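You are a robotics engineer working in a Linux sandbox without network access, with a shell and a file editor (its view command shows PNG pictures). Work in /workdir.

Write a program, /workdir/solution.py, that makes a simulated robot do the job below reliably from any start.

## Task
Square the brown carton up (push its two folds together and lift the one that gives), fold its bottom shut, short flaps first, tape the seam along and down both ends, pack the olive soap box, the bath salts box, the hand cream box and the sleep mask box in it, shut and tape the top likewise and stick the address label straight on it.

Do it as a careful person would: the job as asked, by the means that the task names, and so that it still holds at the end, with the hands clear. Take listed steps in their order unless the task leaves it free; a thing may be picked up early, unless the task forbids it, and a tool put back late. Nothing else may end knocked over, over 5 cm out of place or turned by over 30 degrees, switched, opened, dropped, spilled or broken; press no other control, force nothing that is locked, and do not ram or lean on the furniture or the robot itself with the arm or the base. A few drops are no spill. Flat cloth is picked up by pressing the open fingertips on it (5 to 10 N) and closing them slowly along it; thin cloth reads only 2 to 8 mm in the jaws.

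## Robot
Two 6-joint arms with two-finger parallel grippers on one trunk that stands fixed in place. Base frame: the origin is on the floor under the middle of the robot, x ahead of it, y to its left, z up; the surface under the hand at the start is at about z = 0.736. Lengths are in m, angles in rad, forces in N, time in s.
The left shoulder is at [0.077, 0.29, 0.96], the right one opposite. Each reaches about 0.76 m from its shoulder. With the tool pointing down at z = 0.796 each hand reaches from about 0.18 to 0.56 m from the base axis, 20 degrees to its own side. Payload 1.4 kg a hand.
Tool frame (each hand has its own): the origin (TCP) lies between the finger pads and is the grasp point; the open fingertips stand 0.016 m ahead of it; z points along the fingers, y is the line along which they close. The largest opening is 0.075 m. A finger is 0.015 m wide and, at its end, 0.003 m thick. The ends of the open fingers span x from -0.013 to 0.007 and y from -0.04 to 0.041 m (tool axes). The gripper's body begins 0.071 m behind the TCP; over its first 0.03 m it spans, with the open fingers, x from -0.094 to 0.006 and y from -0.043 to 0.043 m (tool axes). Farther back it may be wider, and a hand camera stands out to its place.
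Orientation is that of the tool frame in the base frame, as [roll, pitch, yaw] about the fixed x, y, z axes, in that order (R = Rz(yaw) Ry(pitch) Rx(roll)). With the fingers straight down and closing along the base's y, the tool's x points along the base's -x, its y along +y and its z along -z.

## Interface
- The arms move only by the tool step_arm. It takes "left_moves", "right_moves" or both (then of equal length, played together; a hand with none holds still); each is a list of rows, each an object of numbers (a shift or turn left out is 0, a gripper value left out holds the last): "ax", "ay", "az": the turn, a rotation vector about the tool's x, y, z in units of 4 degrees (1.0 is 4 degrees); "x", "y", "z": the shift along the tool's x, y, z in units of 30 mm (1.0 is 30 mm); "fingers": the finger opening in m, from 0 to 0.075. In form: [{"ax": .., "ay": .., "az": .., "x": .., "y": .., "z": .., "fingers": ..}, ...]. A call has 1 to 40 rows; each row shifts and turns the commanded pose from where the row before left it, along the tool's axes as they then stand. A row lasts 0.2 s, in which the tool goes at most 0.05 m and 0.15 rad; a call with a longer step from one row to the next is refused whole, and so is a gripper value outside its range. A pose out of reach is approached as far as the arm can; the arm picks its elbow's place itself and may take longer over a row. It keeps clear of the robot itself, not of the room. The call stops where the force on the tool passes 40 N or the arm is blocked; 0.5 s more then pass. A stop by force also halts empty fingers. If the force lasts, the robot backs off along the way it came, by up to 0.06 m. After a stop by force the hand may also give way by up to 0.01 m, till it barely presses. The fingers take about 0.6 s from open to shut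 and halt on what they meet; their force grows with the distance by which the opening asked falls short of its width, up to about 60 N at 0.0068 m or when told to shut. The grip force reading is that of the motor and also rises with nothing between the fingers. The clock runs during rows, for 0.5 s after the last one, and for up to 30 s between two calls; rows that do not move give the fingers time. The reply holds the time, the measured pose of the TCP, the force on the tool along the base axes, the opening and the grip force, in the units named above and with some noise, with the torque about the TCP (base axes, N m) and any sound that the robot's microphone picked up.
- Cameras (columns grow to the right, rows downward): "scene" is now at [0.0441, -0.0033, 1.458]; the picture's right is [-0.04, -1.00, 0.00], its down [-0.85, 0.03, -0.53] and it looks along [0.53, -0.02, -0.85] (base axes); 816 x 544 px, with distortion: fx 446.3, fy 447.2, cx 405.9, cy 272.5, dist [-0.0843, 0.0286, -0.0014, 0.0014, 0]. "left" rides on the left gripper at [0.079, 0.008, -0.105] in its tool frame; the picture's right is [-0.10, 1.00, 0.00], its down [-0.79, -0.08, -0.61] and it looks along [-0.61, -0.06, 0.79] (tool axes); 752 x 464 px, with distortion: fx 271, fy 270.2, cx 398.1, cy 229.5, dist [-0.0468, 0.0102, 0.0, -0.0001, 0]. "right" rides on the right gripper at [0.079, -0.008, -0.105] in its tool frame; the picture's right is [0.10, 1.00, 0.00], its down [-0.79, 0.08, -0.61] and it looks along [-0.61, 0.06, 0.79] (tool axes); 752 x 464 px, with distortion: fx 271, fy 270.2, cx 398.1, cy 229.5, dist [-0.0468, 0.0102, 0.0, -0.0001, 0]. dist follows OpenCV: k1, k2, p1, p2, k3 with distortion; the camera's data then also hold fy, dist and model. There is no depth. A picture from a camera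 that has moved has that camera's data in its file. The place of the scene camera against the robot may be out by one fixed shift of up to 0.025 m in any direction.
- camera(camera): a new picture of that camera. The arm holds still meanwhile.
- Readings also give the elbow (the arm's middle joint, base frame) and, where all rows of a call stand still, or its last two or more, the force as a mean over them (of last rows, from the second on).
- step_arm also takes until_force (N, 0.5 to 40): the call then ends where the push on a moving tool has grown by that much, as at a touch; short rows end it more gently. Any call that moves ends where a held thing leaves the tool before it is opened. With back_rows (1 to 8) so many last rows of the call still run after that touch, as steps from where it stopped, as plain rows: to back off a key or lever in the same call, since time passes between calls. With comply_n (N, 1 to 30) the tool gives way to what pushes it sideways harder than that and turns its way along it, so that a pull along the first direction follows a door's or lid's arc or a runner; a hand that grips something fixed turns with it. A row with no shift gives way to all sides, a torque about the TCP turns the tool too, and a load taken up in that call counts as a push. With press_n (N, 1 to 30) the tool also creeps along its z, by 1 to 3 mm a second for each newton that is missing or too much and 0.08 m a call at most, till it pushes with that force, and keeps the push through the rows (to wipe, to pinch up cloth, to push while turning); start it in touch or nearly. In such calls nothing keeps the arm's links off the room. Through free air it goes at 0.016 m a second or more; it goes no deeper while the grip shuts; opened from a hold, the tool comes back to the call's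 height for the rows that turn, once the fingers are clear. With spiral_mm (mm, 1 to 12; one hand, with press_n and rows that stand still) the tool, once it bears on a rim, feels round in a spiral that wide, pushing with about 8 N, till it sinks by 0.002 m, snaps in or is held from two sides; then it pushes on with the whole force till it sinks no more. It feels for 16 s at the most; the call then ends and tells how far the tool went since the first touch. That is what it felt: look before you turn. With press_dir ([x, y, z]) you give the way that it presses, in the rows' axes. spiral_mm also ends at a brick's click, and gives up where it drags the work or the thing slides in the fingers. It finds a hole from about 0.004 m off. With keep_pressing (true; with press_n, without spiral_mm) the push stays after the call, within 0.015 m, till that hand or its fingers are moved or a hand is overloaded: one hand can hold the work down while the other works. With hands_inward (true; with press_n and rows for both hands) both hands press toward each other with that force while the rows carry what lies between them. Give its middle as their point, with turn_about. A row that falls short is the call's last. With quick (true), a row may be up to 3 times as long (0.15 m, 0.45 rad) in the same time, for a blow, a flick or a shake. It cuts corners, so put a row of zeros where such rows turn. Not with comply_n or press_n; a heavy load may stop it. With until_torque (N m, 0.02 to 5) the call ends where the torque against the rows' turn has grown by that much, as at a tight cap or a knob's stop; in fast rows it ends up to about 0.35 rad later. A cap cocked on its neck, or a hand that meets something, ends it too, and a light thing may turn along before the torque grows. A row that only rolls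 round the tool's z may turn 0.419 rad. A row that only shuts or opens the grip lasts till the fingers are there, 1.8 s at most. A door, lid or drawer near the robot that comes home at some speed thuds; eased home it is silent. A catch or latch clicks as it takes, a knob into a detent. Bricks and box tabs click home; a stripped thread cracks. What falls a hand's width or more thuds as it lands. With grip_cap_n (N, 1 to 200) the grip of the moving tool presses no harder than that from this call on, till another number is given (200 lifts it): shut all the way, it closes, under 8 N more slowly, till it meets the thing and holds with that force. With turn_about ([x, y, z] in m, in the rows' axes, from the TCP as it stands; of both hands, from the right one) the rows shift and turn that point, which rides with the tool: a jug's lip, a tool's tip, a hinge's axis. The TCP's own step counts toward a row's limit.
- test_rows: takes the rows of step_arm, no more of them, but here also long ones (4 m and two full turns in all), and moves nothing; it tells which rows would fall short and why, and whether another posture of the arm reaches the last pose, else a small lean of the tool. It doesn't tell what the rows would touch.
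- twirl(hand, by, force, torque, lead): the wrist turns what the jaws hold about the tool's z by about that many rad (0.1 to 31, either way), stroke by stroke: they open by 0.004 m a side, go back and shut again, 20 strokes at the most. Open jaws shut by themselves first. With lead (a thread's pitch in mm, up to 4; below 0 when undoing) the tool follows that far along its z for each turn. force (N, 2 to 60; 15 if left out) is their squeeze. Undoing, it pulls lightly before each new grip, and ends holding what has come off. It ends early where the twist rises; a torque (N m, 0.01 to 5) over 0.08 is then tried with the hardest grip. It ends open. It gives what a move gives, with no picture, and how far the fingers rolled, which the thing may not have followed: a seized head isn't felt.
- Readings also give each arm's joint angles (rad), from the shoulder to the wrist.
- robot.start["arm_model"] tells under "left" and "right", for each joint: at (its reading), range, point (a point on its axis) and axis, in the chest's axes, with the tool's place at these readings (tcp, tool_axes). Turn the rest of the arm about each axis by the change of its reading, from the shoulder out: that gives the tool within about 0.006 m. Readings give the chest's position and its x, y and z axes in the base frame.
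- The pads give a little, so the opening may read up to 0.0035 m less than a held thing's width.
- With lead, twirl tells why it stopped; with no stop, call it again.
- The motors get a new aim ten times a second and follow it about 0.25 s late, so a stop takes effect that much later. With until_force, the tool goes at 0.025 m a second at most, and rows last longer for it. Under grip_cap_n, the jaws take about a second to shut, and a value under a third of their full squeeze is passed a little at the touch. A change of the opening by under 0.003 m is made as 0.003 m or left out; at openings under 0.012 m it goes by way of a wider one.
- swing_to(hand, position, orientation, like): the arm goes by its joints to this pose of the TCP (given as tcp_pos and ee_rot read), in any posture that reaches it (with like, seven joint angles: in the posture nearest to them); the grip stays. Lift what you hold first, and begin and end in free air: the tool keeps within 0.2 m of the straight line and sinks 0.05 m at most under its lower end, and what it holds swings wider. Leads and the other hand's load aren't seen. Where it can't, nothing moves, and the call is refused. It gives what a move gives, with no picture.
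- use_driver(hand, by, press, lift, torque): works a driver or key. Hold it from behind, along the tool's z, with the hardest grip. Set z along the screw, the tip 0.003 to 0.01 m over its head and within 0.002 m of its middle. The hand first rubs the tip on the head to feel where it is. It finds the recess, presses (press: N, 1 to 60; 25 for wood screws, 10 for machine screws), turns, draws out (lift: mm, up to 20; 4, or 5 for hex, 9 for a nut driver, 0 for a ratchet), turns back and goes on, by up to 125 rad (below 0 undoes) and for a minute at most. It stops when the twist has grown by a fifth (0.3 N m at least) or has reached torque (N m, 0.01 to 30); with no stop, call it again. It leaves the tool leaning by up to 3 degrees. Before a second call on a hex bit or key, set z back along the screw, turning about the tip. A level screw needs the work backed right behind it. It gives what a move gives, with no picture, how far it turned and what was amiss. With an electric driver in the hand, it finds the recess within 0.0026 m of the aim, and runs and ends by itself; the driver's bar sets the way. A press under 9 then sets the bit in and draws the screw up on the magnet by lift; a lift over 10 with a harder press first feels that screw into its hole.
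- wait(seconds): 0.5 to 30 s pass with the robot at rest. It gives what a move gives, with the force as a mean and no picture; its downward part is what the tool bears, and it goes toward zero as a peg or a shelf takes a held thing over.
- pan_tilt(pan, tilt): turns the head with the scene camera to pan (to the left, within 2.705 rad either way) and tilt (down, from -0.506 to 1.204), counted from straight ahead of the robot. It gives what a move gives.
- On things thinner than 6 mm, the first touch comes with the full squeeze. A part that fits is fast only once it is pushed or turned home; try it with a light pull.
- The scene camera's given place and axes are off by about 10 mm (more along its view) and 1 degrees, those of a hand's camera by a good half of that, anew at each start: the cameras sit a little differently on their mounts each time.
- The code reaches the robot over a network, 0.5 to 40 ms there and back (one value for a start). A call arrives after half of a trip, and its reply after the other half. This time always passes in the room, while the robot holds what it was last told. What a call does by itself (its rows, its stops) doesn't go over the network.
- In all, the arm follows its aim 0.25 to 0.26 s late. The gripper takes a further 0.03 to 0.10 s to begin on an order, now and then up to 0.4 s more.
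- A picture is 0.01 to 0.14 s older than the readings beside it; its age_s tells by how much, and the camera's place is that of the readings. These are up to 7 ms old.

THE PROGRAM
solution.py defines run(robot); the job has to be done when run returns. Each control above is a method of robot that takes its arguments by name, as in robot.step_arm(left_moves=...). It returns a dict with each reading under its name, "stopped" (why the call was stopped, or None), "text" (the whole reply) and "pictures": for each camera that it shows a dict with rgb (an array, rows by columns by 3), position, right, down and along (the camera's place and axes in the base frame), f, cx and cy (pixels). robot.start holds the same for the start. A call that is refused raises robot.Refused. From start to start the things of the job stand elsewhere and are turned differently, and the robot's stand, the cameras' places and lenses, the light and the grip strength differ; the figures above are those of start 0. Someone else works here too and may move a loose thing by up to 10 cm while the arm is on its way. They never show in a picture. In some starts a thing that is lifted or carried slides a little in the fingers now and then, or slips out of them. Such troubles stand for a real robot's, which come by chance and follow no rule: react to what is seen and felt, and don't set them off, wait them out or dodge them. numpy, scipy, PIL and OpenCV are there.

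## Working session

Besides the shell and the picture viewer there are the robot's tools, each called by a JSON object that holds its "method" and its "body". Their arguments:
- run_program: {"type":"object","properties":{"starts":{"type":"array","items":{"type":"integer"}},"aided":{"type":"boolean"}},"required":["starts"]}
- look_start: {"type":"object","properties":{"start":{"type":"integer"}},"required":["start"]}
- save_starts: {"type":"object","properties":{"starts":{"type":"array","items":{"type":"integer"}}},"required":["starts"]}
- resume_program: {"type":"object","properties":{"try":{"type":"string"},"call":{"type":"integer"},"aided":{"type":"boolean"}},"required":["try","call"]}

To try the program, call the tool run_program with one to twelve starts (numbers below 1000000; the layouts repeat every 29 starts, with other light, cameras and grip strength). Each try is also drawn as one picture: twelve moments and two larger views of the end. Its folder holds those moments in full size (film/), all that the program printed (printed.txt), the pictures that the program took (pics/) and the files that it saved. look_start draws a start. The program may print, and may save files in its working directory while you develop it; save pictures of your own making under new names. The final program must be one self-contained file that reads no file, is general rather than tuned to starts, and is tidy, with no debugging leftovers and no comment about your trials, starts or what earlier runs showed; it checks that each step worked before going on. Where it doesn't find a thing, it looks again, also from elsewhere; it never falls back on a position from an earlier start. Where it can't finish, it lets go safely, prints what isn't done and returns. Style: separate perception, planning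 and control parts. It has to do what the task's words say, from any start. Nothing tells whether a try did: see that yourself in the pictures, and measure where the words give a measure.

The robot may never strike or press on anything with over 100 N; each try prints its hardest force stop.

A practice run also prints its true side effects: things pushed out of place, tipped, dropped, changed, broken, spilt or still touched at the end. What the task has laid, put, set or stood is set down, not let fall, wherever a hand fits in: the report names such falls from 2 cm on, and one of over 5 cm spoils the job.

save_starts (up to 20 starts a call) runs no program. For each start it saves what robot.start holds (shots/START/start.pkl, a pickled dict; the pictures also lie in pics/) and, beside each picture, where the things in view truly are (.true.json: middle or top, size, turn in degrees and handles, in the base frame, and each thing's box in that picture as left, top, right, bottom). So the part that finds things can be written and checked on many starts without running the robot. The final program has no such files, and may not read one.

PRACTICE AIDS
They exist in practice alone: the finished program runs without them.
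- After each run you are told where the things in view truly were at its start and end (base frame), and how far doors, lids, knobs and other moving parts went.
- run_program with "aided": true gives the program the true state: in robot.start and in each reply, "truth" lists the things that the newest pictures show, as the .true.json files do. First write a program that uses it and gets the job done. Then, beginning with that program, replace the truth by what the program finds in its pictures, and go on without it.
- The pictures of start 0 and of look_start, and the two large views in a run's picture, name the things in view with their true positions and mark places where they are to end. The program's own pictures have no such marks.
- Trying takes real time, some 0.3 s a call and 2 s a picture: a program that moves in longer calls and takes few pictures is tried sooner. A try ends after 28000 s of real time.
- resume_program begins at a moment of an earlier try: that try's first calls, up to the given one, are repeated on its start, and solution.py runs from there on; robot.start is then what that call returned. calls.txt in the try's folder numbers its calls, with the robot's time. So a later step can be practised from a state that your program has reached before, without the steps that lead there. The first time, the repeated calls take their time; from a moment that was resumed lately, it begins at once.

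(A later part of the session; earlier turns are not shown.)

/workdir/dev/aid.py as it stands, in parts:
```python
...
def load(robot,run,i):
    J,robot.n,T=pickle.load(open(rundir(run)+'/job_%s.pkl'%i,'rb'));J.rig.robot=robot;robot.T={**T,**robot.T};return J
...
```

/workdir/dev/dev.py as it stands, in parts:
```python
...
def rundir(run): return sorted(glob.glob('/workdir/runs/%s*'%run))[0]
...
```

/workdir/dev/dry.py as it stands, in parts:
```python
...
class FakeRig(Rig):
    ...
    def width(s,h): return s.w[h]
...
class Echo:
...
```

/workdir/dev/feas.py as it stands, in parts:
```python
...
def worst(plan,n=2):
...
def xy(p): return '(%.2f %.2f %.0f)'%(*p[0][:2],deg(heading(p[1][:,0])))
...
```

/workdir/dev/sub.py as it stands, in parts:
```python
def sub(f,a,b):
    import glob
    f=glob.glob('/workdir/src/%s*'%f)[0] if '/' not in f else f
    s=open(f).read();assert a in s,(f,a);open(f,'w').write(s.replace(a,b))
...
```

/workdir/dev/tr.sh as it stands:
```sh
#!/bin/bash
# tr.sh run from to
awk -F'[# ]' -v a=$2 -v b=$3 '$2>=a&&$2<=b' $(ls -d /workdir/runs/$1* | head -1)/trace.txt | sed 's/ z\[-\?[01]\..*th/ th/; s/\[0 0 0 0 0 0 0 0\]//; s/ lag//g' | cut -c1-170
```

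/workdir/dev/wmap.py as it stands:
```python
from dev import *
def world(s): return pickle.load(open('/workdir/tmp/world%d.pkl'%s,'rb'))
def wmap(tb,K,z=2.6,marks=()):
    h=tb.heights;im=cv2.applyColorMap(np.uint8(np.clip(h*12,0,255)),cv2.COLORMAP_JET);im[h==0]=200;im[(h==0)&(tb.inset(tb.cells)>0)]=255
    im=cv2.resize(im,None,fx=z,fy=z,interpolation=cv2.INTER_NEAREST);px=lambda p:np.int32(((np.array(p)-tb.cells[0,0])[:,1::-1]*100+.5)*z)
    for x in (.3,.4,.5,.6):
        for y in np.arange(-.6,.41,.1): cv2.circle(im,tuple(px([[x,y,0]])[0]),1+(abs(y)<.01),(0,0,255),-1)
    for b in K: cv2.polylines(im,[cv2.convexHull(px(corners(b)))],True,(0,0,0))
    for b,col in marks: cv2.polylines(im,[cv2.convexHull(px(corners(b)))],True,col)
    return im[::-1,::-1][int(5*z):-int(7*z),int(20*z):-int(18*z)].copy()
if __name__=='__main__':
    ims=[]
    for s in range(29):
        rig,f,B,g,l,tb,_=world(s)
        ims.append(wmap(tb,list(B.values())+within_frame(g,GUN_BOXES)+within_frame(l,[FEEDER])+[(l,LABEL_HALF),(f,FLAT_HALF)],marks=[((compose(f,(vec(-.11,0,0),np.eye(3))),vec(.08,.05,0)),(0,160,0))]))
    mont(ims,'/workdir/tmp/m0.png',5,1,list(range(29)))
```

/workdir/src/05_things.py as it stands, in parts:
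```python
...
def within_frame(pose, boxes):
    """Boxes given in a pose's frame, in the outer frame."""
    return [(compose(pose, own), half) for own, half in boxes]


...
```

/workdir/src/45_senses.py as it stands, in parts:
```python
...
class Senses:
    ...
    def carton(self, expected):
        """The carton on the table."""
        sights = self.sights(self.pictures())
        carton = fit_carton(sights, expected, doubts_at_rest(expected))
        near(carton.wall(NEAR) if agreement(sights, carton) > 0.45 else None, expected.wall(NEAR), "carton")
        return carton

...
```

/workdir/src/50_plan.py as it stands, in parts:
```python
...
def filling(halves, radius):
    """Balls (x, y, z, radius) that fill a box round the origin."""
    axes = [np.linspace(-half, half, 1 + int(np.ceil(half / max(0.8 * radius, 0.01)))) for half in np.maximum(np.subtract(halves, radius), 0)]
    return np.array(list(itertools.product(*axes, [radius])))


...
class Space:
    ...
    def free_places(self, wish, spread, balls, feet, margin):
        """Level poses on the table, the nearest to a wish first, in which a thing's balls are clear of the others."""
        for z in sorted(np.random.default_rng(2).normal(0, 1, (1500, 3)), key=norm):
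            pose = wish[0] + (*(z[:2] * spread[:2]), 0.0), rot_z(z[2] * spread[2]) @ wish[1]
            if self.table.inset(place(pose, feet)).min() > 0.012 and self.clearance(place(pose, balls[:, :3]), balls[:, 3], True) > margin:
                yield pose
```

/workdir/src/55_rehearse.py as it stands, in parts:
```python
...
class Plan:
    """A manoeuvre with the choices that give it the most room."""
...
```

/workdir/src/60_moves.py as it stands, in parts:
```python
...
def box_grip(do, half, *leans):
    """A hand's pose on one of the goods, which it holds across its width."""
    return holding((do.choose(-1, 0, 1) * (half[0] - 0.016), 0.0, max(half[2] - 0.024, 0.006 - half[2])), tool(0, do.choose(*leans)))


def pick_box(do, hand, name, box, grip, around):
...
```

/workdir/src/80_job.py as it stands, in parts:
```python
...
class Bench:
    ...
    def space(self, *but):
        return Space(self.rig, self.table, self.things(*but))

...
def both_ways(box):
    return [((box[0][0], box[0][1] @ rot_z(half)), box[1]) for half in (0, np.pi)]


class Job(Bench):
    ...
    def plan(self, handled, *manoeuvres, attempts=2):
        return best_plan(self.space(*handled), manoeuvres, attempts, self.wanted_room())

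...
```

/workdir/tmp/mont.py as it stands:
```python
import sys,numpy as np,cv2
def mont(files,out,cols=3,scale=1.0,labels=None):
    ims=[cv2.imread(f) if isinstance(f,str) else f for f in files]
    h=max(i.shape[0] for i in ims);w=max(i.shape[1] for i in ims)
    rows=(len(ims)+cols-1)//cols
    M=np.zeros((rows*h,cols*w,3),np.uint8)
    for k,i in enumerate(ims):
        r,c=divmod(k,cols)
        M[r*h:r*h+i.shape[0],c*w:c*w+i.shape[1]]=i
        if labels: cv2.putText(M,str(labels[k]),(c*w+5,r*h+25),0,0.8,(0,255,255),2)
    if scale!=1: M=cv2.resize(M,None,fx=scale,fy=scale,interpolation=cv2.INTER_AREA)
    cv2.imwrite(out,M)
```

```bash
cd /workdir && dev/tr.sh 076 369 418; cat src/50_plan.py; cat dev/feas.py | cut -c1-260
```

```text
#369 find box d[-3 1 0] r[0 0 0] ERR d[-2 1 0] r[0 0 0]
#370 pick_box:512 r[-1 1 1] P[0 0 0] w71.4 C[421 -135 794] y-89 th90 [90 0 90 90 -1 1 1 2]
#371 pick_box:512 r[-5 -2 -1] P[1 0 -1] w71.4 C[421 -135 793] y-89 th90 [90 90 90 90 -1 0 1 2]
#372 pick_box:512 r[-1 0 2] P[1 0 -1] w71.4 C[421 -135 793] y-89 th90 [90 90 90 90 -1 0 1 2]
#373 pick_box:512 r[3 3 3] P[1 0 -2] w71.4 C[421 -135 793] y-89 th90 [90 90 90 90 -1 0 1 2]
#375 box d[-1 -4 0] r[0 0 0] ERR d[1 -5 0] r[0 0 0]
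#376 pick_box:515 r[3 1 2] P[1 0 -1] w71.4 C[421 -135 794] y-89 th90 [0 90 0 0 -1 1 1 2]
#377 pick_box:515 r[-1 -3 -2] P[1 0 -1] w71.4 C[421 -135 794] y-89 th90 [0 90 0 0 -1 1 1 2]
#378 pick_box:515 r[0 0 -1] P[1 0 -1] w71.4 C[421 -135 794] y-89 th90 [0 90 0 0 -1 1 1 2]
#379 pick_box:516 r[1 3 0] P[1 0 -1] w71.4 C[421 -135 794] y-89 th90 [0 90 0 0 -1 1 1 2]
#380 pick_box:517 r[0 2 -3] P[0 0 0] w48.1 C[421 -135 794] y-89 th90 [0 90 0 0 -1 1 1 2]
#381 pick_box:519 r[3 2 -1] P[1 0 -1] w48.1 C[421 -135 794] y-89 th90 [0 90 0 0 -1 1 1 2]
#382 put_box:530 r[-117 206 88] P[30 -14 -37] w17.8 C[421 -135 794] y-89 th90 [0 90 0 0 -1 1 1 2]
#384 perform:149 l[0 -1 0] P[0 0 0] w0.0 r[0 1 2] P[0 0 -1] w0.0 C[421 -135 794] y-89 th90 [0 90 0 0 -1 1 1 2]
#385 put_back:647 r[2 1 3] P[0 0 -1] w0.0 C[421 -135 794] y-89 th90 [0 90 0 0 -1 1 1 2]
#386 put_back:647 r[-1 0 -2] P[0 0 0] w0.0 C[421 -135 794] y-89 th90 [0 90 0 0 -1 1 1 2]
#387 put_back:647 r[-1 -1 -2] P[0 0 0] w0.0 C[421 -135 794] y-89 th90 [0 90 0 0 -1 1 1 2]
#388 put_back:648 r[0 1 2] P[0 0 -1] w0.0 C[421 -135 794] y-89 th90 [0 90 0 0 -1 1 1 2]
#389 rest:34 l[2 -2 -2] P[-1 1 1] w0.0 C[421 -135 794] y-89 th90 [0 90 0 0 -1 1 1 2]
#390 rest:34 r[-2 2 2] P[0 0 -1] w0.0 C[423 -167 794] y-83 th90 [0 90 0 0 -1 1 1 1]
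#391 rest:34 r[1 -1 5] P[1 0 -1] w0.0 C[423 -167 794] y-83 th90 [0 90 0 0 -1 1 1 1]
#393 find carton d[32 2 1] r[0 0 7] th90 up[3 1 0 2] lo[88 90 89 90] ERR d[-3 1 -1] r[0 1 0] th-0 up[2 0 1 0] lo[0 1 0 0] ag0.90
#395 find gun d[4 1 0] r[0 0 -1] ERR d[0 -1 0] r[0 0 -1]
#397 find box d[9 75 0] r[0 0 0] ERR d[-1 0 0] r[0 0 1]
#399 find box d[0 0 0] r[0 0 1] ERR d[0 2 -1] r[0 0 1]
#401 find box d[0 1 0] r[0 0 -1] ERR d[0 0 1] r[0 0 0]
#403 find label d[-1 1 1] r[0 0 -1] ERR d[-3 1 -2] r[0 0 0]
#405 find carton d[0 0 0] r[0 0 0] th90 up[4 1 0 1] lo[88 90 89 90] ERR d[-3 1 -1] r[1 1 0] th0 up[3 0 1 -1] lo[0 1 0 0] ag0.89
#407 find gun d[0 0 0] r[0 0 0] ERR d[0 -1 0] r[0 0 -1]
#409 find box d[-1 0 0] r[0 0 0] ERR d[-2 0 0] r[0 0 1]
#411 find box d[0 0 0] r[0 0 0] ERR d[0 3 -1] r[0 0 1]
#413 find box d[0 0 0] r[0 0 2] ERR d[0 0 1] r[0 0 2]
#415 find label d[0 0 1] r[0 0 0] ERR d[-2 1 -1] r[0 0 -1]


# ======================================================================================
# Planning: what is in the way, and ways round it
# ======================================================================================

TRUNK = [((vec(*middle), np.eye(3)), vec(*half)) for middle, half in (
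    ((-0.1, 0.0, 0.6), (0.249, 0.512, 0.287)), ((-0.03, 0.0, 1.2), (0.072, 0.052, 0.3)), ((0.0, 0.0, 1.45), (0.112, 0.102, 0.102)))]
GUARD = 0.018       # the robot keeps its commanded poses this far from its trunk and from each other


def box_gaps(boxes, centres):
    """The distance of each point from each box, below 0 inside; boxes by points."""
    middles, axes, halves = boxes
    beyond = np.abs((centres[None] - middles[:, None]) @ axes) - halves[:, None]
    return norm(np.maximum(beyond, 0), axis=2) + np.minimum(beyond.max(2), 0)


def filling(halves, radius):
    """Balls (x, y, z, radius) that fill a box round the origin."""
    axes = [np.linspace(-half, half, 1 + int(np.ceil(half / max(0.8 * radius, 0.01)))) for half in np.maximum(np.subtract(halves, radius), 0)]
    return np.array(list(itertools.product(*axes, [radius])))


def arms_apart(*postures):
    """By how much the two arms are farther apart than they must be."""
    return min((cdist(a[0], b[0]) - b[1] - a[1][:, None]).min() - least for a, b, least in zip(*postures, (0.008, GUARD)))


class Space:
    """The room that the arms have: between the table, the robot itself and the things, given as boxes."""

    def __init__(self, rig, table, boxes, **widths):
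        self.arm, self.load, self.table, self.things, self.boxes = rig.arm, dict(rig.load), table, boxes, stacked(TRUNK + boxes)
        self.columns = stacked(TRUNK + [(pose, half + UP) for pose, half in boxes])
        self.widths = {hand: max(widths.get(hand, 0.0), rig.width(hand)) for hand in HANDS}
        self.poses = {hand: rig.aim[hand][:2] for hand in HANDS}
        self.trunk, self.resting = stacked(TRUNK), {hand: self.posture(hand, rig.joints(hand)) for hand in HANDS}

    def posture(self, hand, q, width=None, load=None, push=np.zeros(3)):
        """An arm's balls, where they truly are and where the robot is told to have them."""
        arm, width, load = self.arm[hand], self.widths[hand] if width is None else width, load or self.load[hand]
        told = arm.to_reading(q) + (arm.strain(q, load, push) if push.any() else 0)
        return arm.balls(q, width, load), NOMINAL[hand].balls(told, width)

    def clearance(self, centres, radii, sideways=False):
        """The least distance of some balls to the things and the trunk."""
        return (np.minimum(self.table.clearance(centres), box_gaps(self.columns if sideways else self.boxes, centres).min(0)) - radii).min()

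    def guard_room(self, hand, centres, radii):
        """How much farther than the robot demands an arm is from the trunk, and its hand from its own upper arm."""
        shoulder = NOMINAL[hand].shoulder
        own = (cdist(centres[:-14], np.vstack([centres[-5:], shoulder, shoulder - 0.05 * UP])).min(1) - radii[:-14]).min() - 0.04
        return min(own, (box_gaps(self.trunk, centres) - radii).min()) - GUARD

    def gap(self, hand, q):
        """The least distance of an arm to anything."""
        (centres, radii), told = posture = self.posture(hand, q)
        return min(self.clearance(centres, radii), self.guard_room(hand, *told), (centres[:, 2] - radii).min() - self.table.height,
                   arms_apart(posture, self.resting[OTHER[hand]]))

    def route(self, hand, start, goal, margin=0.02):
        """Joint angles to pass on the way from start to goal, found by growing two random trees; None if there is none."""
        gap = partial(self.gap, hand)
        ends = [(q, min(margin, gap(q)) - 0.002) for q in (start, goal)]

        def reach(a, b):
            """How far it is free from a toward b, as a fraction."""
            count = 1 + int(np.abs((b - a) * (1, 1, 1, 0.6, 0.5, 0.4)).max() / 0.035)
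            for k in range(1, count + 1):
                q = a + (b - a) * k / count
                if gap(q) < min(margin, *(least + 0.03 * norm(q - end) for end, least in ends)):
                    return (k - 1) / count
            return 1.0

        if reach(start, goal) == 1:
            return [goal]
        rng, trees = np.random.default_rng(0), [[[start]], [[goal]]]
        low, high = JOINT_MIN + self.arm[hand].offset + 0.03, JOINT_MAX + self.arm[hand].offset - 0.03
        low[2] = 0.45
        for attempt in range(600):
            target = np.clip(rng.normal(start + (goal - start) * rng.random(), 0.25 + attempt / 300), low, high)
            for tree in trees[::1 - 2 * (attempt % 2)]:
                branch = min(tree, key=lambda branch: norm(branch[-1] - target))
                part = reach(branch[-1], target)
                if part == 0:
                    break
                target = branch[-1] + (target - branch[-1]) * part
                tree.append(branch + [target])
            if part == 1:
                stops = trees[0][-1] + trees[1][-1][-2::-1]
                stops = [a + (b - a) * t for a, b in zip(stops, stops[1:]) for t in (0, 1 / 3, 2 / 3)] + [goal]
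                way = [0]
                while way[-1] < len(stops) - 1:
                    way.append(next((k for k in range(len(stops) - 1, way[-1] + 1, -1)
                                     if reach(stops[way[-1]], stops[k]) == 1), way[-1] + 1))
                return [stops[k] for k in way[1:]]
        return None

    def viewpoints(self, hand, target, count, distances=(0.28, 0.48), margin=0.06):
        """Joint angles, as unlike each other as can be, at which a hand's camera sees a point beside its own fingers."""
        rng, good = np.random.default_rng(1), []
        eye, along, down = vec(0.079, 0.008 * SIDE[hand], -0.105), vec(-0.61, -0.06 * SIDE[hand], 0.79), vec(-0.79, 0.0, -0.61)
        for _ in range(6000):
            R = tool(rng.uniform(-130, 130), rng.uniform(-10, 60), rng.uniform(-70, 70))
            sight = R @ unit(along + rng.uniform(-0.5, -0.2) * down + rng.uniform(-0.4, 0.4) * Y)
            pose = holding(target - rng.uniform(*distances) * sight, R, eye)
            if sight[2] < -0.5 and self.arm[hand].slack(pose) > 0.12:
                q = self.arm[hand].joints(pose)
                if self.gap(hand, q) > margin:
                    good.append(q)
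                    if len(good) == 15 * count:
                        break
        chosen = good[:1]
        while len(chosen) < min(count, len(good)):
            chosen.append(good[cdist(good, chosen).min(1).argmax()])
        return chosen

    def free_places(self, wish, spread, balls, feet, margin):
        """Level poses on the table, the nearest to a wish first, in which a thing's balls are clear of the others."""
        for z in sorted(np.random.default_rng(2).normal(0, 1, (1500, 3)), key=norm):
            pose = wish[0] + (*(z[:2] * spread[:2]), 0.0), rot_z(z[2] * spread[2]) @ wish[1]
            if self.table.inset(place(pose, feet)).min() > 0.012 and self.clearance(place(pose, balls[:, :3]), balls[:, 3], True) > margin:
                yield pose
from dev import *
import time
from data import pmap
from wmap import world,wmap
def W(s):
    rig,f,B,g,l,tb,_=world(s);rig.load={h:Load() for h in HANDS};return rig,f,B,g,l,tb
NAMES='J1 J2 J3 J4 J5 J6 reach things self table work'.split()
def worst(plan,n=2):
    "the tightest places of a plan"
    import traceback
    R=sol.Rehearsal;tags={};r0,m0=R.reach,R.mind
    def where(): return next('%s:%d'%(fr.name,fr.lineno) for fr in traceback.extract_stack()[::-1] if '60_moves' in fr.filename and fr.name!='roll')
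    def reach(s,poses,parts=1): tags[len(s.eases)]=(where(),[h[0]+'.'+k for h in poses for k in NAMES]+['arms']);r0(s,poses,parts)
    def mind(s,*e): tags[len(s.eases)]=(where(),['fit']+['foot']*20);m0(s,*e)
    R.reach,R.mind=reach,mind
    try: E=plan.rehearse().eases
    finally: R.reach,R.mind=r0,m0
    L=sorted((e.min(),tags[i][0]+' '+tags[i][1][e.argmin()]) for i,e in enumerate(E));o={}
    for e,t in L: o.setdefault(t,e)
    return ', '.join('%.0f %s'%(e*1000,t) for t,e in list(o.items())[:n] if e<.004 or t==L[0][1])
def xy(p): return '(%.2f %.2f %.0f)'%(*p[0][:2],deg(heading(p[1][:,0])))
def result(plan): return plan.manoeuvre(Rehearsal(plan.space,plan.chosen,plan.seen,plan.memory))
def solve(rig,tb,boxes,*ms,**k):
    t=time.process_time();p=best_plan(Space(rig,tb,boxes),ms,**k);p.t=time.process_time()-t;p.txt='%s [%.0fs]'%(worst(p),p.t);return p
def brief(r):
    try: return xy(r.pose if isinstance(r,Carton) else r[0] if isinstance(r[0],tuple) else r)
    except Exception: return ''
```

View /workdir/runs/076_start14/film.png

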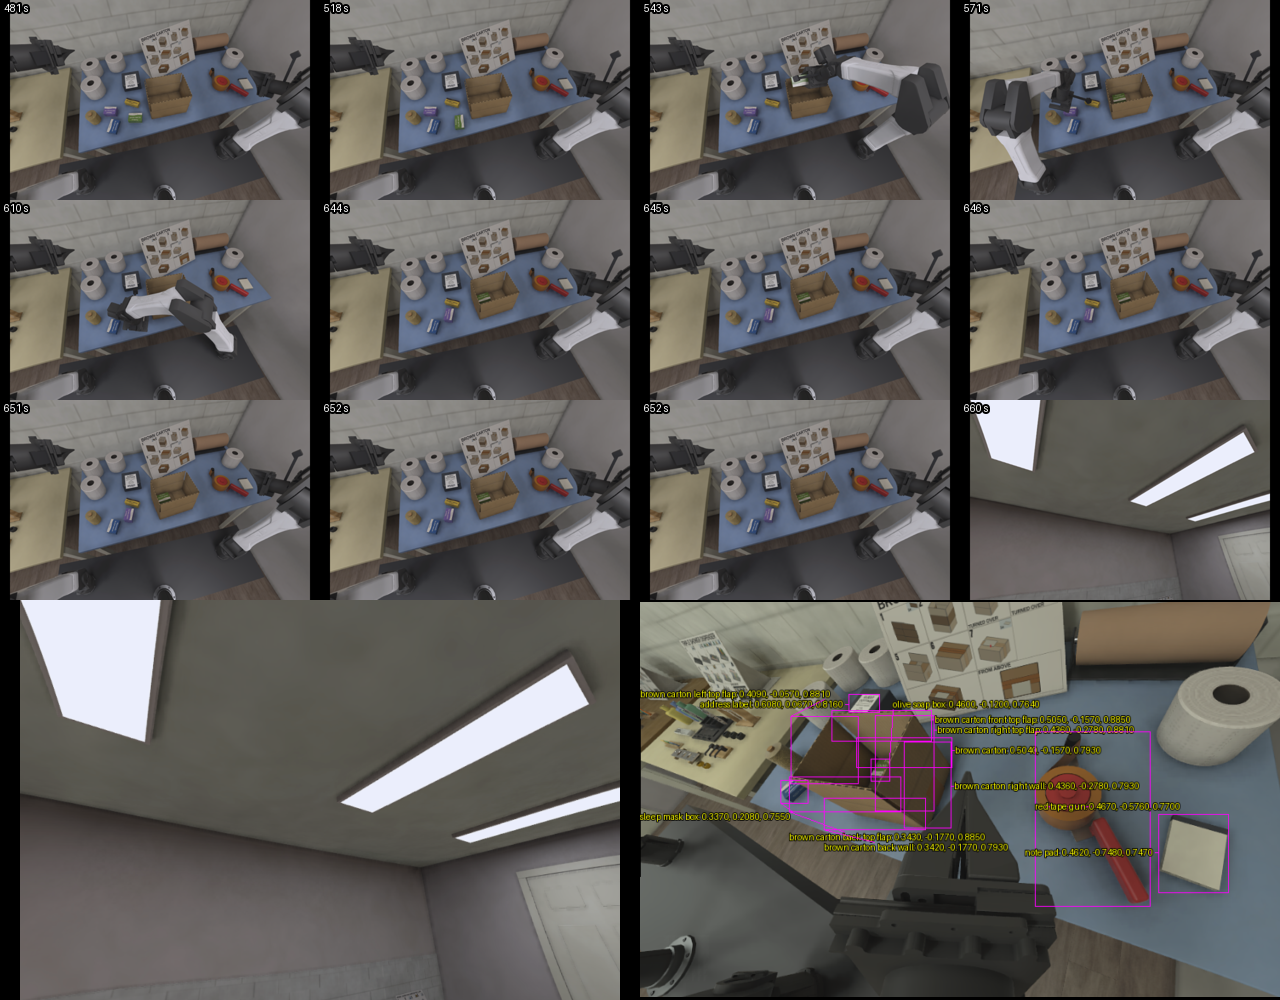

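```bash
cd /workdir && cat dev/dry.py | cut -c1-240; cat dev/sub.py; sed -n 1,10p dev/dev.py | cut -c1-240
```

```text
"kinematic dry run of the whole job: dry.py starts [first last]"
from feas import *
class FakeRig(Rig):
    def joints(s,h): return s.arm[h].joints(s.aim[h])
    def width(s,h): return s.w[h]
    def settle(s,*a,**k): s.t+=.7*bool(a)
    def steer(s,h): pass
    def follow(s,paths,fingers=None,hold=0,**k):
        s.t+=.5+.2*(hold+max(map(len,paths.values())))
        for h,p in paths.items(): s.aim[h]=p[-1]
        s.w.update(fingers or {})
class Echo:
    def __getattr__(s,n): return lambda e=None,*a:e
def take(s,hand,thickness,load=Load(),most=200): s.rig.w[hand]=max(thickness,.0004);s.bear(hand,load)
Performance.take=take
def find(J,name,finder,*places):
    J.rest();return {'carton':J.carton,'tape gun':J.gun,'label':J.label}.get(name) or J.goods.get(name) or finder.keywords['guess']
Bench.find=find;sol.tape_shares=lambda *a:[1]
LOG=[]
_perf=Job.perform;DONE=[];T0=[0]
def perform(s,p):
    if p.ease()<.001 or VERB: LOG.append('%s%s %s [%.0fs]'%(p.manoeuvre.func.__name__,brief(result(p)),worst(p),time.process_time()-T0[0]))
    DONE.append(p.manoeuvre.func.__name__)
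    try: return _perf(s,p)
    finally: T0[0]=time.process_time()
Job.perform=perform;Performance.let_go=lambda s:0
VERB='-v' in sys.argv
def job(s):
    rig,f,B,g,l,tb=W(s);rig.__class__=FakeRig;rig.t=0;rig.w=dict.fromkeys(HANDS,OPEN)
    J=Job(rig,Echo());J.table,J.carton,J.goods,J.gun,J.gun_home,J.label=tb,lying(f,rad(2)),B,g,g,l;return J
def one(s):
    LOG.clear();DONE.clear();t=time.process_time();J=job(s);J.rest();end='ok'
    a,b=[int(x) for x in sys.argv[2:4]] if len(sys.argv)>3 else (1,99)
    if a>1: J.__dict__.update(pickle.load(open('/workdir/tmp/dry%d_%d.pkl'%(s,a),'rb')))
    try:
        for i,(n,f) in list(enumerate(J.steps()))[a:b+1]:
            f();pickle.dump({k:v for k,v in J.__dict__.items() if k!='senses'},open('/workdir/tmp/dry%d_%d.pkl'%(s,i+1),'wb'))
    except Unfinished as e: end='FAIL %d %s: %s'%(i,n,e)
    print('%d %s sim %.0f cpu %.0f %s'%(s,end,J.rig.t,time.process_time()-t,' '.join('%s*%d'%(k,DONE.count(k)) for k in('move_gun','shift_flat','shift_open','shift_shut','move_box') if k in DONE))+''.join('\n    '+l for l in LOG),flush=True
if __name__=='__main__': pmap(one,eval(sys.argv[1]))
def sub(f,a,b):
    import glob
    f=glob.glob('/workdir/src/%s*'%f)[0] if '/' not in f else f
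    s=open(f).read();assert a in s,(f,a);open(f,'w').write(s.replace(a,b))
def between(f,a,b,new):
    import glob
    f=glob.glob('/workdir/src/%s*'%f)[0] if '/' not in f else f
    s=open(f).read();i=s.index(a);j=s.index(b,i+1) if b else len(s);open(f,'w').write(s[:i]+new+s[j:])
import os;os.environ['OPENBLAS_NUM_THREADS']='1'
"dev helpers: all of src plus logging, truth, snapshots"
import sys,pickle,os,glob,types
sys.path.insert(0,'/workdir/dev');sys.path.insert(0,'/workdir/tmp')
_m=types.ModuleType('sol');sys.modules['sol']=_m
for _f in sorted(glob.glob('/workdir/src/*.py')): exec(compile(open(_f).read(),_f,'exec'),_m.__dict__)
from sol import *
import sol
from mont import mont
np.set_printoptions(precision=4,suppress=True,linewidth=190)
```

```bash
cd /workdir && cat src/05_things.py; sed -n '160,200p' src/00_base.py
```

```text
# ======================================================================================
# The things' models
# ======================================================================================

LONG, SHORT, BOARD = 0.22, 0.16, 0.004        # the carton's inner length and width, its board
FLAP = 0.081
LONG_HINGE, SHORT_HINGE = 0.0505, 0.0465      # from the middle of the walls to the flaps' creases
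INSET = 0.003                                 # of a flap's side from its wall's corner
NEAR, RIGHT, FAR, LEFT = range(4)             # the walls of the standing carton
ENDS, SIDES = (LEFT, RIGHT), (NEAR, FAR)
END_WALL, SIDE_WALL = dict(zip(HANDS, ENDS)), dict(zip(HANDS, SIDES))
UPPER, LOWER = range(2)
SQUARE = np.pi / 2
FLAT_HALF = vec((LONG + SHORT) / 2, LONG_HINGE + FLAP, 0.007)
END, TOP = LONG / 2 + BOARD, LONG_HINGE + BOARD / 2   # the outer faces of the shut carton, from its middle


class Carton:
    """Four hinged walls round the z axis, the long ones along x, with a flap at either end of each.

    `angle` is that of the near left corner. A flap is at 0 in line with its wall and at SQUARE when shut."""

    def __init__(self, pose, angle=SQUARE, flaps=None):
        self.pose, self.angle, self._walls, self._panels = pose, angle, {}, None
        self.flaps = np.zeros((2, 4)) if flaps is None else np.array(flaps, float)

    def wall(self, wall):
        """A wall's frame: in the middle of its board, x along it, y inward and z along the carton's axis."""
        if wall not in self._walls:
            slant = vec(np.cos(self.angle), np.sin(self.angle), 0.0)
            middle = (-SHORT * slant, LONG * X, SHORT * slant, -LONG * X)[wall] / 2
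            R = rot_z(np.pi * (wall // 2) + self.angle * (wall % 2))
            self._walls[wall] = compose(self.pose, (middle - BOARD / 2 * R[:, 1], R))
        return self._walls[wall]

    def flap(self, wall, end=UPPER, angle=None):
        """A flap's frame: in the middle of its crease, x along that, y inward and z to its free edge."""
        angle = self.flaps[end, wall] if angle is None else angle
        R = rot_y(np.pi * end)
        return compose(self.wall(wall), ((LONG_HINGE, SHORT_HINGE)[wall % 2] * R[:, 2], R @ rot_x(-angle)))

    def panels(self, but=()):
        """The walls, the upper flaps and the lower flaps, as boxes: pose and half sizes. `but` leaves out upper flaps."""
        if not self._panels:
            halves = [vec((LONG, SHORT)[wall % 2] / 2, BOARD / 2, (LONG_HINGE, SHORT_HINGE)[wall % 2]) for wall in range(4)]
            self._panels = [(self.wall(wall), halves[wall]) for wall in range(4)] + [
                (backed(self.flap(wall, end), -FLAP / 2), vec(halves[wall][0] - INSET, BOARD / 2, FLAP / 2))
                for end in (UPPER, LOWER) for wall in range(4)]
        return [panel for index, panel in enumerate(self._panels) if index - 4 not in but]

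    def bounds(self):
        """The box round it all."""
        points = local(self.pose, np.vstack([corners(panel) for panel in self.panels()]))
        return (place(self.pose, (points.max(0) + points.min(0)) / 2), self.pose[1]), np.ptp(points, axis=0) / 2

    def footing(self, height):
        """The level pose under its middle."""
        return vec(*self.pose[0][:2], height), rot_z(heading(self.pose[1][:, 0]))

    def stands(self):
        return self.pose[1][2, 2] > 0.9

    def shut(self, end):
        return self.flaps[end, list(SIDES)].min() > rad(78)

    def at(self, pose):
        return Carton(pose, self.angle, self.flaps)

    def moved(self, source, target):
        """The carton moved so that a frame that is fixed to it comes from one pose to another."""
        return self.at(compose(target, compose(invert(source), self.pose)))

    def folded(self, walls, degrees):
        """The carton with some upper flaps at other angles."""
        flaps = self.flaps.copy()
        flaps[UPPER, list(walls)] = rad(degrees)
        return Carton(self.pose, self.angle, flaps)

    def inverted(self):
        """The same carton, described with its other end as the upper one."""
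        return Carton((self.pose[0], self.pose[1] @ rot_x(np.pi)), np.pi - self.angle, self.flaps[::-1, [FAR, RIGHT, NEAR, LEFT]])


def lying(flat, angle):
    """The carton opened by an angle from flat, still on the same long wall."""
    return Carton(compose(flat, (vec(np.cos(angle) - 1, 0.0, np.sin(angle)) * SHORT / 2 + BOARD * UP, rot_x(SQUARE))), angle)


def flat_of(carton):
    """The pose that the lying carton has when it is flat."""
    R = rot_z(heading(carton.pose[1][:, 0]))
    return carton.wall(NEAR)[0] + R @ (SHORT / 2, 0.0, -BOARD / 2), R


def ways_to_rest(carton, height):
    """How else the carton may have come to rest at its place."""
    spot = carton.footing(height)
    standing = Carton(above(spot, LONG_HINGE + FLAP))
    if not (carton.shut(UPPER) or carton.shut(LOWER)):
        return [lying(spot, rad(angle)) for angle in (2, 26, 60)] + [Carton(standing.pose, rad(angle)) for angle in (55, 82)]
    standing = standing.folded(range(4), 90)
    return [standing, standing.at(compose(spot, ((SHORT / 2 + BOARD) * UP, rot_x(-SQUARE)))), standing.inverted().at(above(spot, TOP))]


CORNERS = np.array(list(itertools.product((-1.0, 1.0), repeat=3)))
GOODS = ("olive soap box", "bath salts box", "hand cream box", "sleep mask box")
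LABEL_HALF = vec(0.057, 0.038, 0.0)           # x along the label, from its free end to its feeder
FEEDER = (vec(0.026, 0.0, -0.0375), np.eye(3)), vec(0.059, 0.06, 0.0375)


def corners(box):
    return place(box[0], CORNERS * box[1])


def stacked(boxes):
    return tuple(np.array(part) for part in zip(*[(pose[0], pose[1], half) for pose, half in boxes]))


def within_frame(pose, boxes):
    """Boxes given in a pose's frame, in the outer frame."""
    return [(compose(pose, own), half) for own, half in boxes]


def drum(x, y, radius, *heights):
    angles = np.linspace(0, 2 * np.pi, 16, endpoint=False)
    return np.array([(x + radius * np.cos(a), y + radius * np.sin(a), z) for z in heights for a in angles])


# The tape gun: x from its handle to its roller, z along the roll's axis and up when it lies on its plate.
GUN_HEIGHT, GUN_WEIGHT = 0.029, 4.3
ROLL, ROLLER, GUN_CENTRE = vec(0.04, 0.01, 0.0), vec(0.141, -0.05, 0.0), vec(0.026, 0.0, -0.01)
HANDLE = (vec(-0.09, -0.018, 0.0), np.eye(3)), vec(0.063, 0.011, 0.015)
GUN_BOXES = [HANDLE, ((ROLL, np.eye(3)), vec(0.048, 0.048, 0.029)), ((vec(0.115, -0.035, 0.0), rot_z(-0.5)), vec(0.042, 0.018, 0.029))]
GUN_ROOM = (vec(0.0, -0.02, 0.0), np.eye(3)), vec(0.16, 0.085, GUN_HEIGHT)
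GUN_BALLS = np.array([(x, -0.018, 0.0, 0.018) for x in (-0.14, -0.115, -0.09, -0.04)]
                     + [(0.04 + 0.028 * np.cos(a), 0.01 + 0.028 * np.sin(a), 0.0, 0.029) for a in np.arange(6) * np.pi / 3]
                     + [(x, y, z, 0.015) for x, y in ((0.141, -0.05), (0.11, -0.033)) for z in (-0.014, 0.014)])
GUN_FEET = drum(0.03, 0.0, 0.05, 0.0)[::4]
GUN_PARTS = [corners(HANDLE), drum(0.04, 0.01, 0.0527, -0.024, 0.024), drum(0.04, 0.01, 0.036, 0.024)]
# The robot's model
# ======================================================================================

HANDS = ("left", "right")
SIDE = {"left": 1, "right": -1}
OTHER = {"left": "right", "right": "left"}
DOWN = np.diag([-1.0, 1.0, -1.0])
OPEN = 0.075
TIP = vec(0.0, 0.0, 0.016)                    # end of the fingers, tool frame
JOINT_MIN = vec(-2.58, -1.535, 0.035, -1.535, 0.035, -2.059)
JOINT_MAX = vec(2.58, 2.059, 3.054, 1.535, 3.106, 2.059)
UPPER_ARM, FOREARM, WRIST_LINK = 0.264, vec(0.245, 0.0, 0.06), 0.074
WRIST_TO_TCP = vec(0.044, 0.0, 0.1663)
STIFFNESS = vec(80.0, 80.0, 80.0, 10.0, 10.0, 10.0)   # of the motors, N m per rad
FLEX = vec(1.2, 1.2, 1.2, 9.0, 8.0, 8.0) * 1e-3   # sag that the motors miss, rad per N m of the arm's weight
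GIVE = 0.5 * FLEX                                 # the same for loads on the tool


# Balls (x, y, z, radius) that cover one finger, from its inner face outward, and the rest of the hand.
FINGER_BALLS = np.array([(0.001, 0.001, 0.012, 0.004), (-0.004, 0.003, 0.002, 0.005)]
                        + [(x, 0.006, -0.012, 0.0065) for x in (-0.002, -0.018)]
                        + [(x, 0.01, -0.03, 0.0105) for x in (-0.006, -0.023, -0.04)]
                        + [(x, 0.018, -0.057, 0.0165) for x in (-0.011, -0.042, -0.073)])
HAND_BALLS = np.array([(x, y, -0.086, 0.017) for x in (-0.079, -0.056, -0.032, -0.009) for y in (-0.029, 0.0, 0.029)]
                      + [(x, 0.0, -0.123, 0.01) for x in (0.0, 0.02, 0.04, 0.06)] + [(0.089, 0.0, -0.121, 0.02)]
                      + [(-0.044, 0.0, z, 0.031) for z in (-0.115, -0.14, -0.166)])
FOREARM_BALLS = np.array([(x, 0.0, 0.06, 0.038) for x in (0.245, 0.205, 0.165)]
                         + [(0.125, 0.0, 0.053, 0.04), (0.085, 0.0, 0.046, 0.046), (0.04, 0.0, 0.04, 0.055), (0.0, 0.0, 0.0, 0.05)])


# What a hand holds, in its tool frame: balls that cover it, its weight and where that acts, and its working point.
# `source` is a pose in which the hand can let go of it.
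Load = namedtuple("Load", "balls weight centre point source", defaults=(np.zeros((0, 4)), 0.0, TIP, TIP, None))


def hand_balls(width):
    finger = FINGER_BALLS + (0.0, width / 2, 0.0, 0.0)
    return np.vstack([finger, finger * (1, -1, 1, 1), HAND_BALLS])


class Arm:
```

```bash
cd /workdir && python3 - <<'E'
import sys; sys.path.insert(0,'dev')
from sub import *
sub('/workdir/dev/dry.py',"def one(s):","""def from_run(run,tag):
    "a Job saved by a real run, on the fake rig"
    import types;m=sys.modules.setdefault('aid',types.ModuleType('aid'))
    if not hasattr(m,'Truth'): m.Truth=type('Truth',(),{})
    J=pickle.load(open(rundir(run)+'/job_%s.pkl'%tag,'rb'))[0];rig=J.rig;rig.w={h:rig.width(h) for h in HANDS};rig.__class__=FakeRig;rig.t=0;J.senses=Echo();return J
def one(s):""")
E
grep -n "def rundir" -A3 dev/dev.py | cut -c1-200; sed -n '/^def wmap/,$p' dev/wmap.py | cut -c1-220
cat > tmp/d1.py <<'E'
import sys; sys.path.insert(0,'/workdir/dev');sys.argv.append('-v')
from dry import *
J=from_run('076','end');name='bath salts box'
box, packed = J.goods[name], within_frame(J.carton.pose, J.packed.values())
print(xy(J.carton.pose),{k:xy(v[0]) for k,v in J.goods.items()})
for hand in HANDS:
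  for o in both_ways(box):
    p=J.plan(["carton", name],partial(pack, carton=J.carton, hand=hand, name=name, box=o, packed=packed));print(hand,worst(p,3))
  p=J.plan(["carton"],partial(try_packing,carton=J.carton,halves=[box[1]],hand=hand,packed=packed));print('trial',hand,worst(p,3))
half=box[1];space=J.space(name)
P=list(space.free_places((vec(.36,-.02,box[0][0][2]), np.eye(3)), (0.08, 0.08, 2.0), filling(half, 0.012), CORNERS[::2] * half, 0.025));print(len(P))
for pose in P[:8]:
    print(xy(pose),[worst(Plan(space, lambda do: pick_box(do, 'right', name, b, box_grip(do, half, -30, -10, 20), [])),1) for b in both_ways((pose,half))])
E
python3 tmp/d1.py
```

```text
37:def rundir(run): return sorted(glob.glob('/workdir/runs/%s*'%run))[0]
38-def restore(robot,run,name):
39-    rig,obj,n,T=pickle.load(open(rundir(run)+'/snap_%s.pkl'%name,'rb'));rig.robot=robot;robot.n=n;rig.load={h:l if isinstance(l,Load) else Load() for h,l in rig.load.items()};robot.T={**T,**robot.T
40-def loadview(f):
def wmap(tb,K,z=2.6,marks=()):
    h=tb.heights;im=cv2.applyColorMap(np.uint8(np.clip(h*12,0,255)),cv2.COLORMAP_JET);im[h==0]=200;im[(h==0)&(tb.inset(tb.cells)>0)]=255
    im=cv2.resize(im,None,fx=z,fy=z,interpolation=cv2.INTER_NEAREST);px=lambda p:np.int32(((np.array(p)-tb.cells[0,0])[:,1::-1]*100+.5)*z)
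    for x in (.3,.4,.5,.6):
        for y in np.arange(-.6,.41,.1): cv2.circle(im,tuple(px([[x,y,0]])[0]),1+(abs(y)<.01),(0,0,255),-1)
    for b in K: cv2.polylines(im,[cv2.convexHull(px(corners(b)))],True,(0,0,0))
    for b,col in marks: cv2.polylines(im,[cv2.convexHull(px(corners(b)))],True,col)
    return im[::-1,::-1][int(5*z):-int(7*z),int(20*z):-int(18*z)].copy()
if __name__=='__main__':
    ims=[]
    for s in range(29):
        rig,f,B,g,l,tb,_=world(s)
        ims.append(wmap(tb,list(B.values())+within_frame(g,GUN_BOXES)+within_frame(l,[FEEDER])+[(l,LABEL_HALF),(f,FLAT_HALF)],marks=[((compose(f,(vec(-.11,0,0),np.eye(3))),vec(.08,.05,0)),(0,160,0))]))
    mont(ims,'/workdir/tmp/m0.png',5,1,list(range(29)))
(0.42 -0.17 -83) {'bath salts box': '(0.38 0.11 -18)', 'hand cream box': '(0.47 0.08 61)', 'sleep mask box': '(0.34 0.21 -19)'}
left -34 put_box:536 l.J6, -34 put_box:537 l.J6, -33 put_box:539 l.J6
left -71 pick_box:512 l.J6, -71 pick_box:515 l.J6, -71 pick_box:516 l.J6
trial left -33 put_box:536 l.J6, -33 put_box:537 l.J6, -32 put_box:539 l.J6
right -21 pick_box:516 r.work, -3 pick_box:515 r.work
right -21 pick_box:516 r.work, -2 pick_box:515 r.work
trial right 11 put_box:539 r.work
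197
(0.35 0.01 -24) ['-41 pick_box:516 r.things', '-23 pick_box:516 r.work']
(0.35 0.01 -15) ['-30 pick_box:516 r.things', '-23 pick_box:516 r.work']
(0.34 0.01 -9) ['-23 pick_box:516 r.work', '-23 pick_box:516 r.work']
(0.38 0.01 6) ['-23 pick_box:516 r.work', '-27 pick_box:512 r.J6']
(0.33 0.00 1) ['-23 pick_box:516 r.work', '-23 pick_box:516 r.work']
(0.35 0.02 0) ['-23 pick_box:516 r.work', '-23 pick_box:516 r.work']
(0.39 0.01 -13) ['-33 pick_box:516 r.things', '-23 pick_box:516 r.work']
(0.36 0.02 -1) ['-23 pick_box:516 r.work', '-23 pick_box:516 r.work']
```

```bash
cd /workdir && cat src/35_outlines.py; cat > tmp/d2.py <<'E'
import sys; sys.path.insert(0,'/workdir/dev');sys.argv.append('-v')
from dry import *
for t in('c348','c369','end'):
    J=from_run('076',t);print({k:(xy(v[0]),v[1]*2) for k,v in J.goods.items()})
E
python3 tmp/d2.py
```

```text
# ======================================================================================
# Perception: the goods, the tape gun and the label, by their outlines
# ======================================================================================

def covered(view, image, parts):
    """The sum of an image over the outline of some convex parts, given by their corners."""
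    outlines = [np.clip(view.project(part), -500, 1500) for part in parts]
    pixels = np.vstack(outlines)
    (x0, y0), (x1, y1) = np.maximum(pixels.min(0), 0).astype(int), np.maximum(pixels.max(0) + 2, 0).astype(int)
    window = image[y0:y1, x0:x1]
    mask = np.zeros(window.shape, np.uint8)
    for outline in outlines if mask.size else ():
        cv2.fillConvexPoly(mask, cv2.convexHull(np.int32(8 * (outline - (x0, y0)) + 0.5)), 1, shift=3)
    return float(np.vdot(window, mask))


def facing(pictures, point, count):
    """The pictures that show a point best: unhidden, from near and from above."""
    def worth(picture):
        view, away = picture.view, picture.view.pose[0] - point
        shown = sample(picture.open, view.project(point + 0.03 * CORNERS)).mean()
        return (shown * max(unit(away)[2], 0.2)) ** 2 * view.focal[0] / max(norm(away), 0.3)

    return sorted((picture for picture in pictures if worth(picture) > 0), key=worth, reverse=True)[:count]


def fit_outline(shape, sights, starts, spread, prior=0.01):
    """The numbers at which the parts shape(numbers) cover the most evidence, and the mean evidence under them.

    A sight is a picture, its evidence from -1 to 1, and the indices of the parts that this is about."""
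    def sums(x, images):
        parts = shape(x)
        return vec(*(covered(picture.view, image, [parts[k] for k in which]) for (picture, _, which), image in zip(sights, images)))

    evidence, shown = [picture.open * image for picture, image, _ in sights], [picture.open for picture, _, _ in sights]
    areas = sums(starts[0], shown) + 200
    weights = 1 / np.sqrt(areas) / np.sqrt(areas).sum()

    def cover(x):
        return 0.001 / prior * weights @ sums(x, evidence)

    x, _ = max((search(cover, start, spread, np.inf, 15 + 4 * len(start), 1) for start in starts), key=lambda fits: fits[1])
    return x, weights @ sums(x, evidence) / (weights @ (sums(x, shown) + 50))


def plan_view(pictures, mask, grid):
    """The mean of a mask over the pictures that show each point of a grid."""
    total, count = np.zeros((2,) + grid.shape[:-1], np.float32)
    for picture in pictures:
        pixels = picture.view.project(grid)
        total += sample(mask(picture) * picture.open, pixels)
        count += sample(picture.open, pixels)
    return total / (count + 0.15 * len(pictures))


def peak(grid, scores):
    return grid[np.unravel_index(scores.argmax(), scores.shape)]


def find_goods(name, pictures, table, known=None):
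    """One of the boxes as it lies on the table: pose, with x along its length, and half sizes; or None.

    A box that is `known` has kept its size and the face that it lies on."""
    grid = plan_grid(0.005, table.height + 0.025)
    votes = plan_view(pictures, lambda picture: picture.print_of(name), grid) * (table.inset(grid) > -0.02)
    votes = cv2.GaussianBlur(votes, (0, 0), 3) - cv2.GaussianBlur(votes, (0, 0), 12)
    votes -= cv2.dilate(plan_view(pictures, Picture.red, grid), np.ones((19, 19)))
    middle = peak(grid, votes if known is None else votes / (1 + (norm(grid - known[0][0], axis=-1) / 0.2) ** 2))
    sights = []
    for picture in facing(pictures, middle, 6):
        foreign = [picture.print_of(other) for other in GOODS if other != name] + [picture.dark()] + [picture.board()] * (name != GOODS[2])
        table_top = cv2.morphologyEx(picture.table(), cv2.MORPH_OPEN, np.ones((5, 5)))
        sights.append((picture, np.maximum(0.4 - 0.6 * np.max(foreign, 0) - 1.2 * table_top, 2 * picture.print_of(name) - 1), [0]))
    if not sights or votes.max() < 0.08:
        return None

    def box(x):
        return (vec(x[0], x[1], table.height + x[5]), rot_z(x[2])), np.abs(x[3:]) if known is None else known[1]

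    half = vec(0.038, 0.022, 0.016) if known is None else known[1]
    x, quality = fit_outline(lambda x: [corners(box(x))], sights, [(*middle[:2], yaw, *half) for yaw in rad([0, 60, 120])],
                             (0.012, 0.012, 0.5, *[0.004 if known is None else 0.0] * 3))
    if x[4] > x[3]:
        x[2:5] = x[2] + SQUARE, x[4], x[3]
    if known is not None and known[0][1][:, 0] @ rot_z(x[2])[:, 0] < 0:
        x[2] += np.pi
    return box(x) if quality > 0.3 else None


def gun_sights(pictures, pose):
    """The evidence for the tape gun near a pose: for its handle with its roll, and for its handle with its hub."""
    sights = []
    for picture in facing(pictures, pose[0], 4):
        red, orange, table = picture.red(), picture.orange(), picture.table()
        hub = local(pose, picture.view.pose[0])[2] > 0.04
        sights += [(picture, 1.4 * np.maximum(red, orange) - 0.6 * table - 0.4, [0, 1]), (picture, 1.7 * red - 0.3 * table - 0.7, [0, 2][:1 + hub])]
    return sights


def find_gun(pictures, table):
    """The pose of the tape gun as it lies on the table, or None."""
    grid = plan_grid(0.005, table.height + 2 * GUN_HEIGHT)
    red, orange = (plan_view(pictures, mask, grid) * (table.inset(grid) > -0.1) for mask in (Picture.red, Picture.orange))
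    hub = peak(grid, cv2.GaussianBlur(red, (0, 0), 4) * cv2.GaussianBlur(orange, (0, 0), 9))
    yaw = max(rad(np.arange(0, 360, 4)), key=lambda yaw: sample(red, (place(
        (hub, rot_z(yaw)), HANDLE[0][0] - ROLL + np.outer(np.linspace(-0.06, 0.06, 20), X)) - grid[0, 0])[:, 1::-1] / 0.005).sum())

    def pose(x):
        return vec(x[0], x[1], table.height + GUN_HEIGHT) - rot_z(x[2]) @ ROLL, rot_z(x[2])

    sights = gun_sights(pictures, pose((*hub[:2], yaw)))
    if not sights:
        return None
    x, quality = fit_outline(lambda x: [place(pose(x), part) for part in GUN_PARTS], sights, [(*hub[:2], yaw)], (0.01, 0.01, 0.1), 0.002)
    return pose(x) if quality > 0.45 else None


def find_gun_grip(pictures, hand, grip):
    """The hand's pose on the gun that it holds, which may have slid and tipped between the fingers; or None."""
    def pose(x):
        return compose(hand, compose((vec(x[0], 0.0, x[1]), rot_y(x[2])), invert(grip)))

    x, quality = fit_outline(lambda x: [place(pose(x), part) for part in GUN_PARTS], gun_sights(pictures, pose(np.zeros(3))),
                             [np.zeros(3)], (0.005, 0.003, 0.08), 0.3)
    return compose(invert(pose(x)), hand) if quality > 0.45 else None


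def find_rectangle(grid, inside, around, half):
    """The pose in a level grid of the rectangle that best holds one mask and is ringed by another, and how well, up to 2."""
    pitch = grid[1, 0, 0] - grid[0, 0, 0]
    steps = np.arange(-int(norm(half) / pitch) - 6, int(norm(half) / pitch) + 7) * pitch
    offsets = np.stack(np.meshgrid(steps, steps, [0.0], indexing="ij"), -1)[:, :, 0]
    fits = []
    for yaw in rad(np.arange(-90, 90, 3)):
        beyond = (np.abs(offsets @ rot_z(yaw)) - half)[..., :2].max(-1)
        scores = sum(cv2.filter2D(np.float32(mask), -1, np.float32(kernel / kernel.sum()))
                     for mask, kernel in ((inside, beyond < 0), (around, (beyond > 0) & (beyond < 0.022))))
        fits.append(((peak(grid, scores), rot_z(yaw)), scores.max()))
    return max(fits, key=lambda one: one[1])


def fit_label(pictures, guess, spread):
    """The label's pose near a guess, level, with the spread of its x, y, z and turn; or None."""
    def pose(x):
        return guess[0] + x[:3], guess[1] @ rot_z(x[3])

    sights = [(picture, 2 * cv2.morphologyEx(picture.white(), cv2.MORPH_CLOSE, np.ones((11, 11))) - 1, [0])
              for picture in facing(pictures, guess[0], 4)]
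    if not sights:
        return None
    x, quality = fit_outline(lambda x: [corners((pose(x), LABEL_HALF))], sights, [np.zeros(4)], spread, 0.002)
    return pose(x) if quality > 0.4 else None


def find_label(pictures, table):
    """The label's pose on its feeder, or None."""
    grid = plan_grid(0.005, table.height + 2 * FEEDER[1][2])
    white, dark = (plan_view(pictures, mask, grid) * (table.inset(grid) > 0) for mask in (Picture.white, Picture.dark))
    return fit_label(pictures, find_rectangle(grid, white - dark / 2, dark - white, LABEL_HALF)[0], (0.01, 0.01, 0.0005, 0.15))


def find_flat_carton(picture, table):
    """The flat carton's rough pose, or None: on the table under its middle, x from the fold beside the upper short wall."""
    grid = plan_grid(0.005, table.height + 0.01)
    pixels = picture.view.project(grid)
    board = sample(picture.board() * within(picture.light, -0.6, 0.4, 0.2), pixels) * (table.inset(grid) > -0.02)
    board = np.where(sample(picture.open, pixels) > 0.5, board, 0.3)
    (middle, R), score = find_rectangle(grid, board, -board, FLAT_HALF)

    def slit_light(pose):
        lines = [[(x, y, 0.012) for y in np.arange(0.06, 0.115, 0.004)] for x in (SHORT - LONG) / 2 + np.arange(-0.016, 0.017, 0.001)]
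        return sum(sample(picture.light, picture.view.project(place(pose, lines * vec(1, s, 1)))).mean(1).min() for s in (-1, 1))

    return min(((middle - 0.01 * UP, rot_z(half) @ R) for half in (0, np.pi)), key=slit_light) if score > 0.45 else None
{'bath salts box': ('(0.44 0.22 75)', array([0.0725, 0.0472, 0.0459])), 'hand cream box': ('(0.47 0.08 60)', array([0.0926, 0.0383, 0.0325])), 'sleep mask box': ('(0.34 0.21 -20)', array([0.0809, 0.0539, 0.0317]))}
{'bath salts box': ('(0.36 0.04 -17)', array([0.0725, 0.0472, 0.0459])), 'hand cream box': ('(0.47 0.08 60)', array([0.0926, 0.0383, 0.0325])), 'sleep mask box': ('(0.34 0.21 -20)', array([0.0809, 0.0539, 0.0317]))}
{'bath salts box': ('(0.38 0.11 -18)', array([0.0725, 0.0472, 0.0459])), 'hand cream box': ('(0.47 0.08 61)', array([0.0926, 0.0383, 0.0325])), 'sleep mask box': ('(0.34 0.21 -19)', array([0.0809, 0.0539, 0.0317]))}
```

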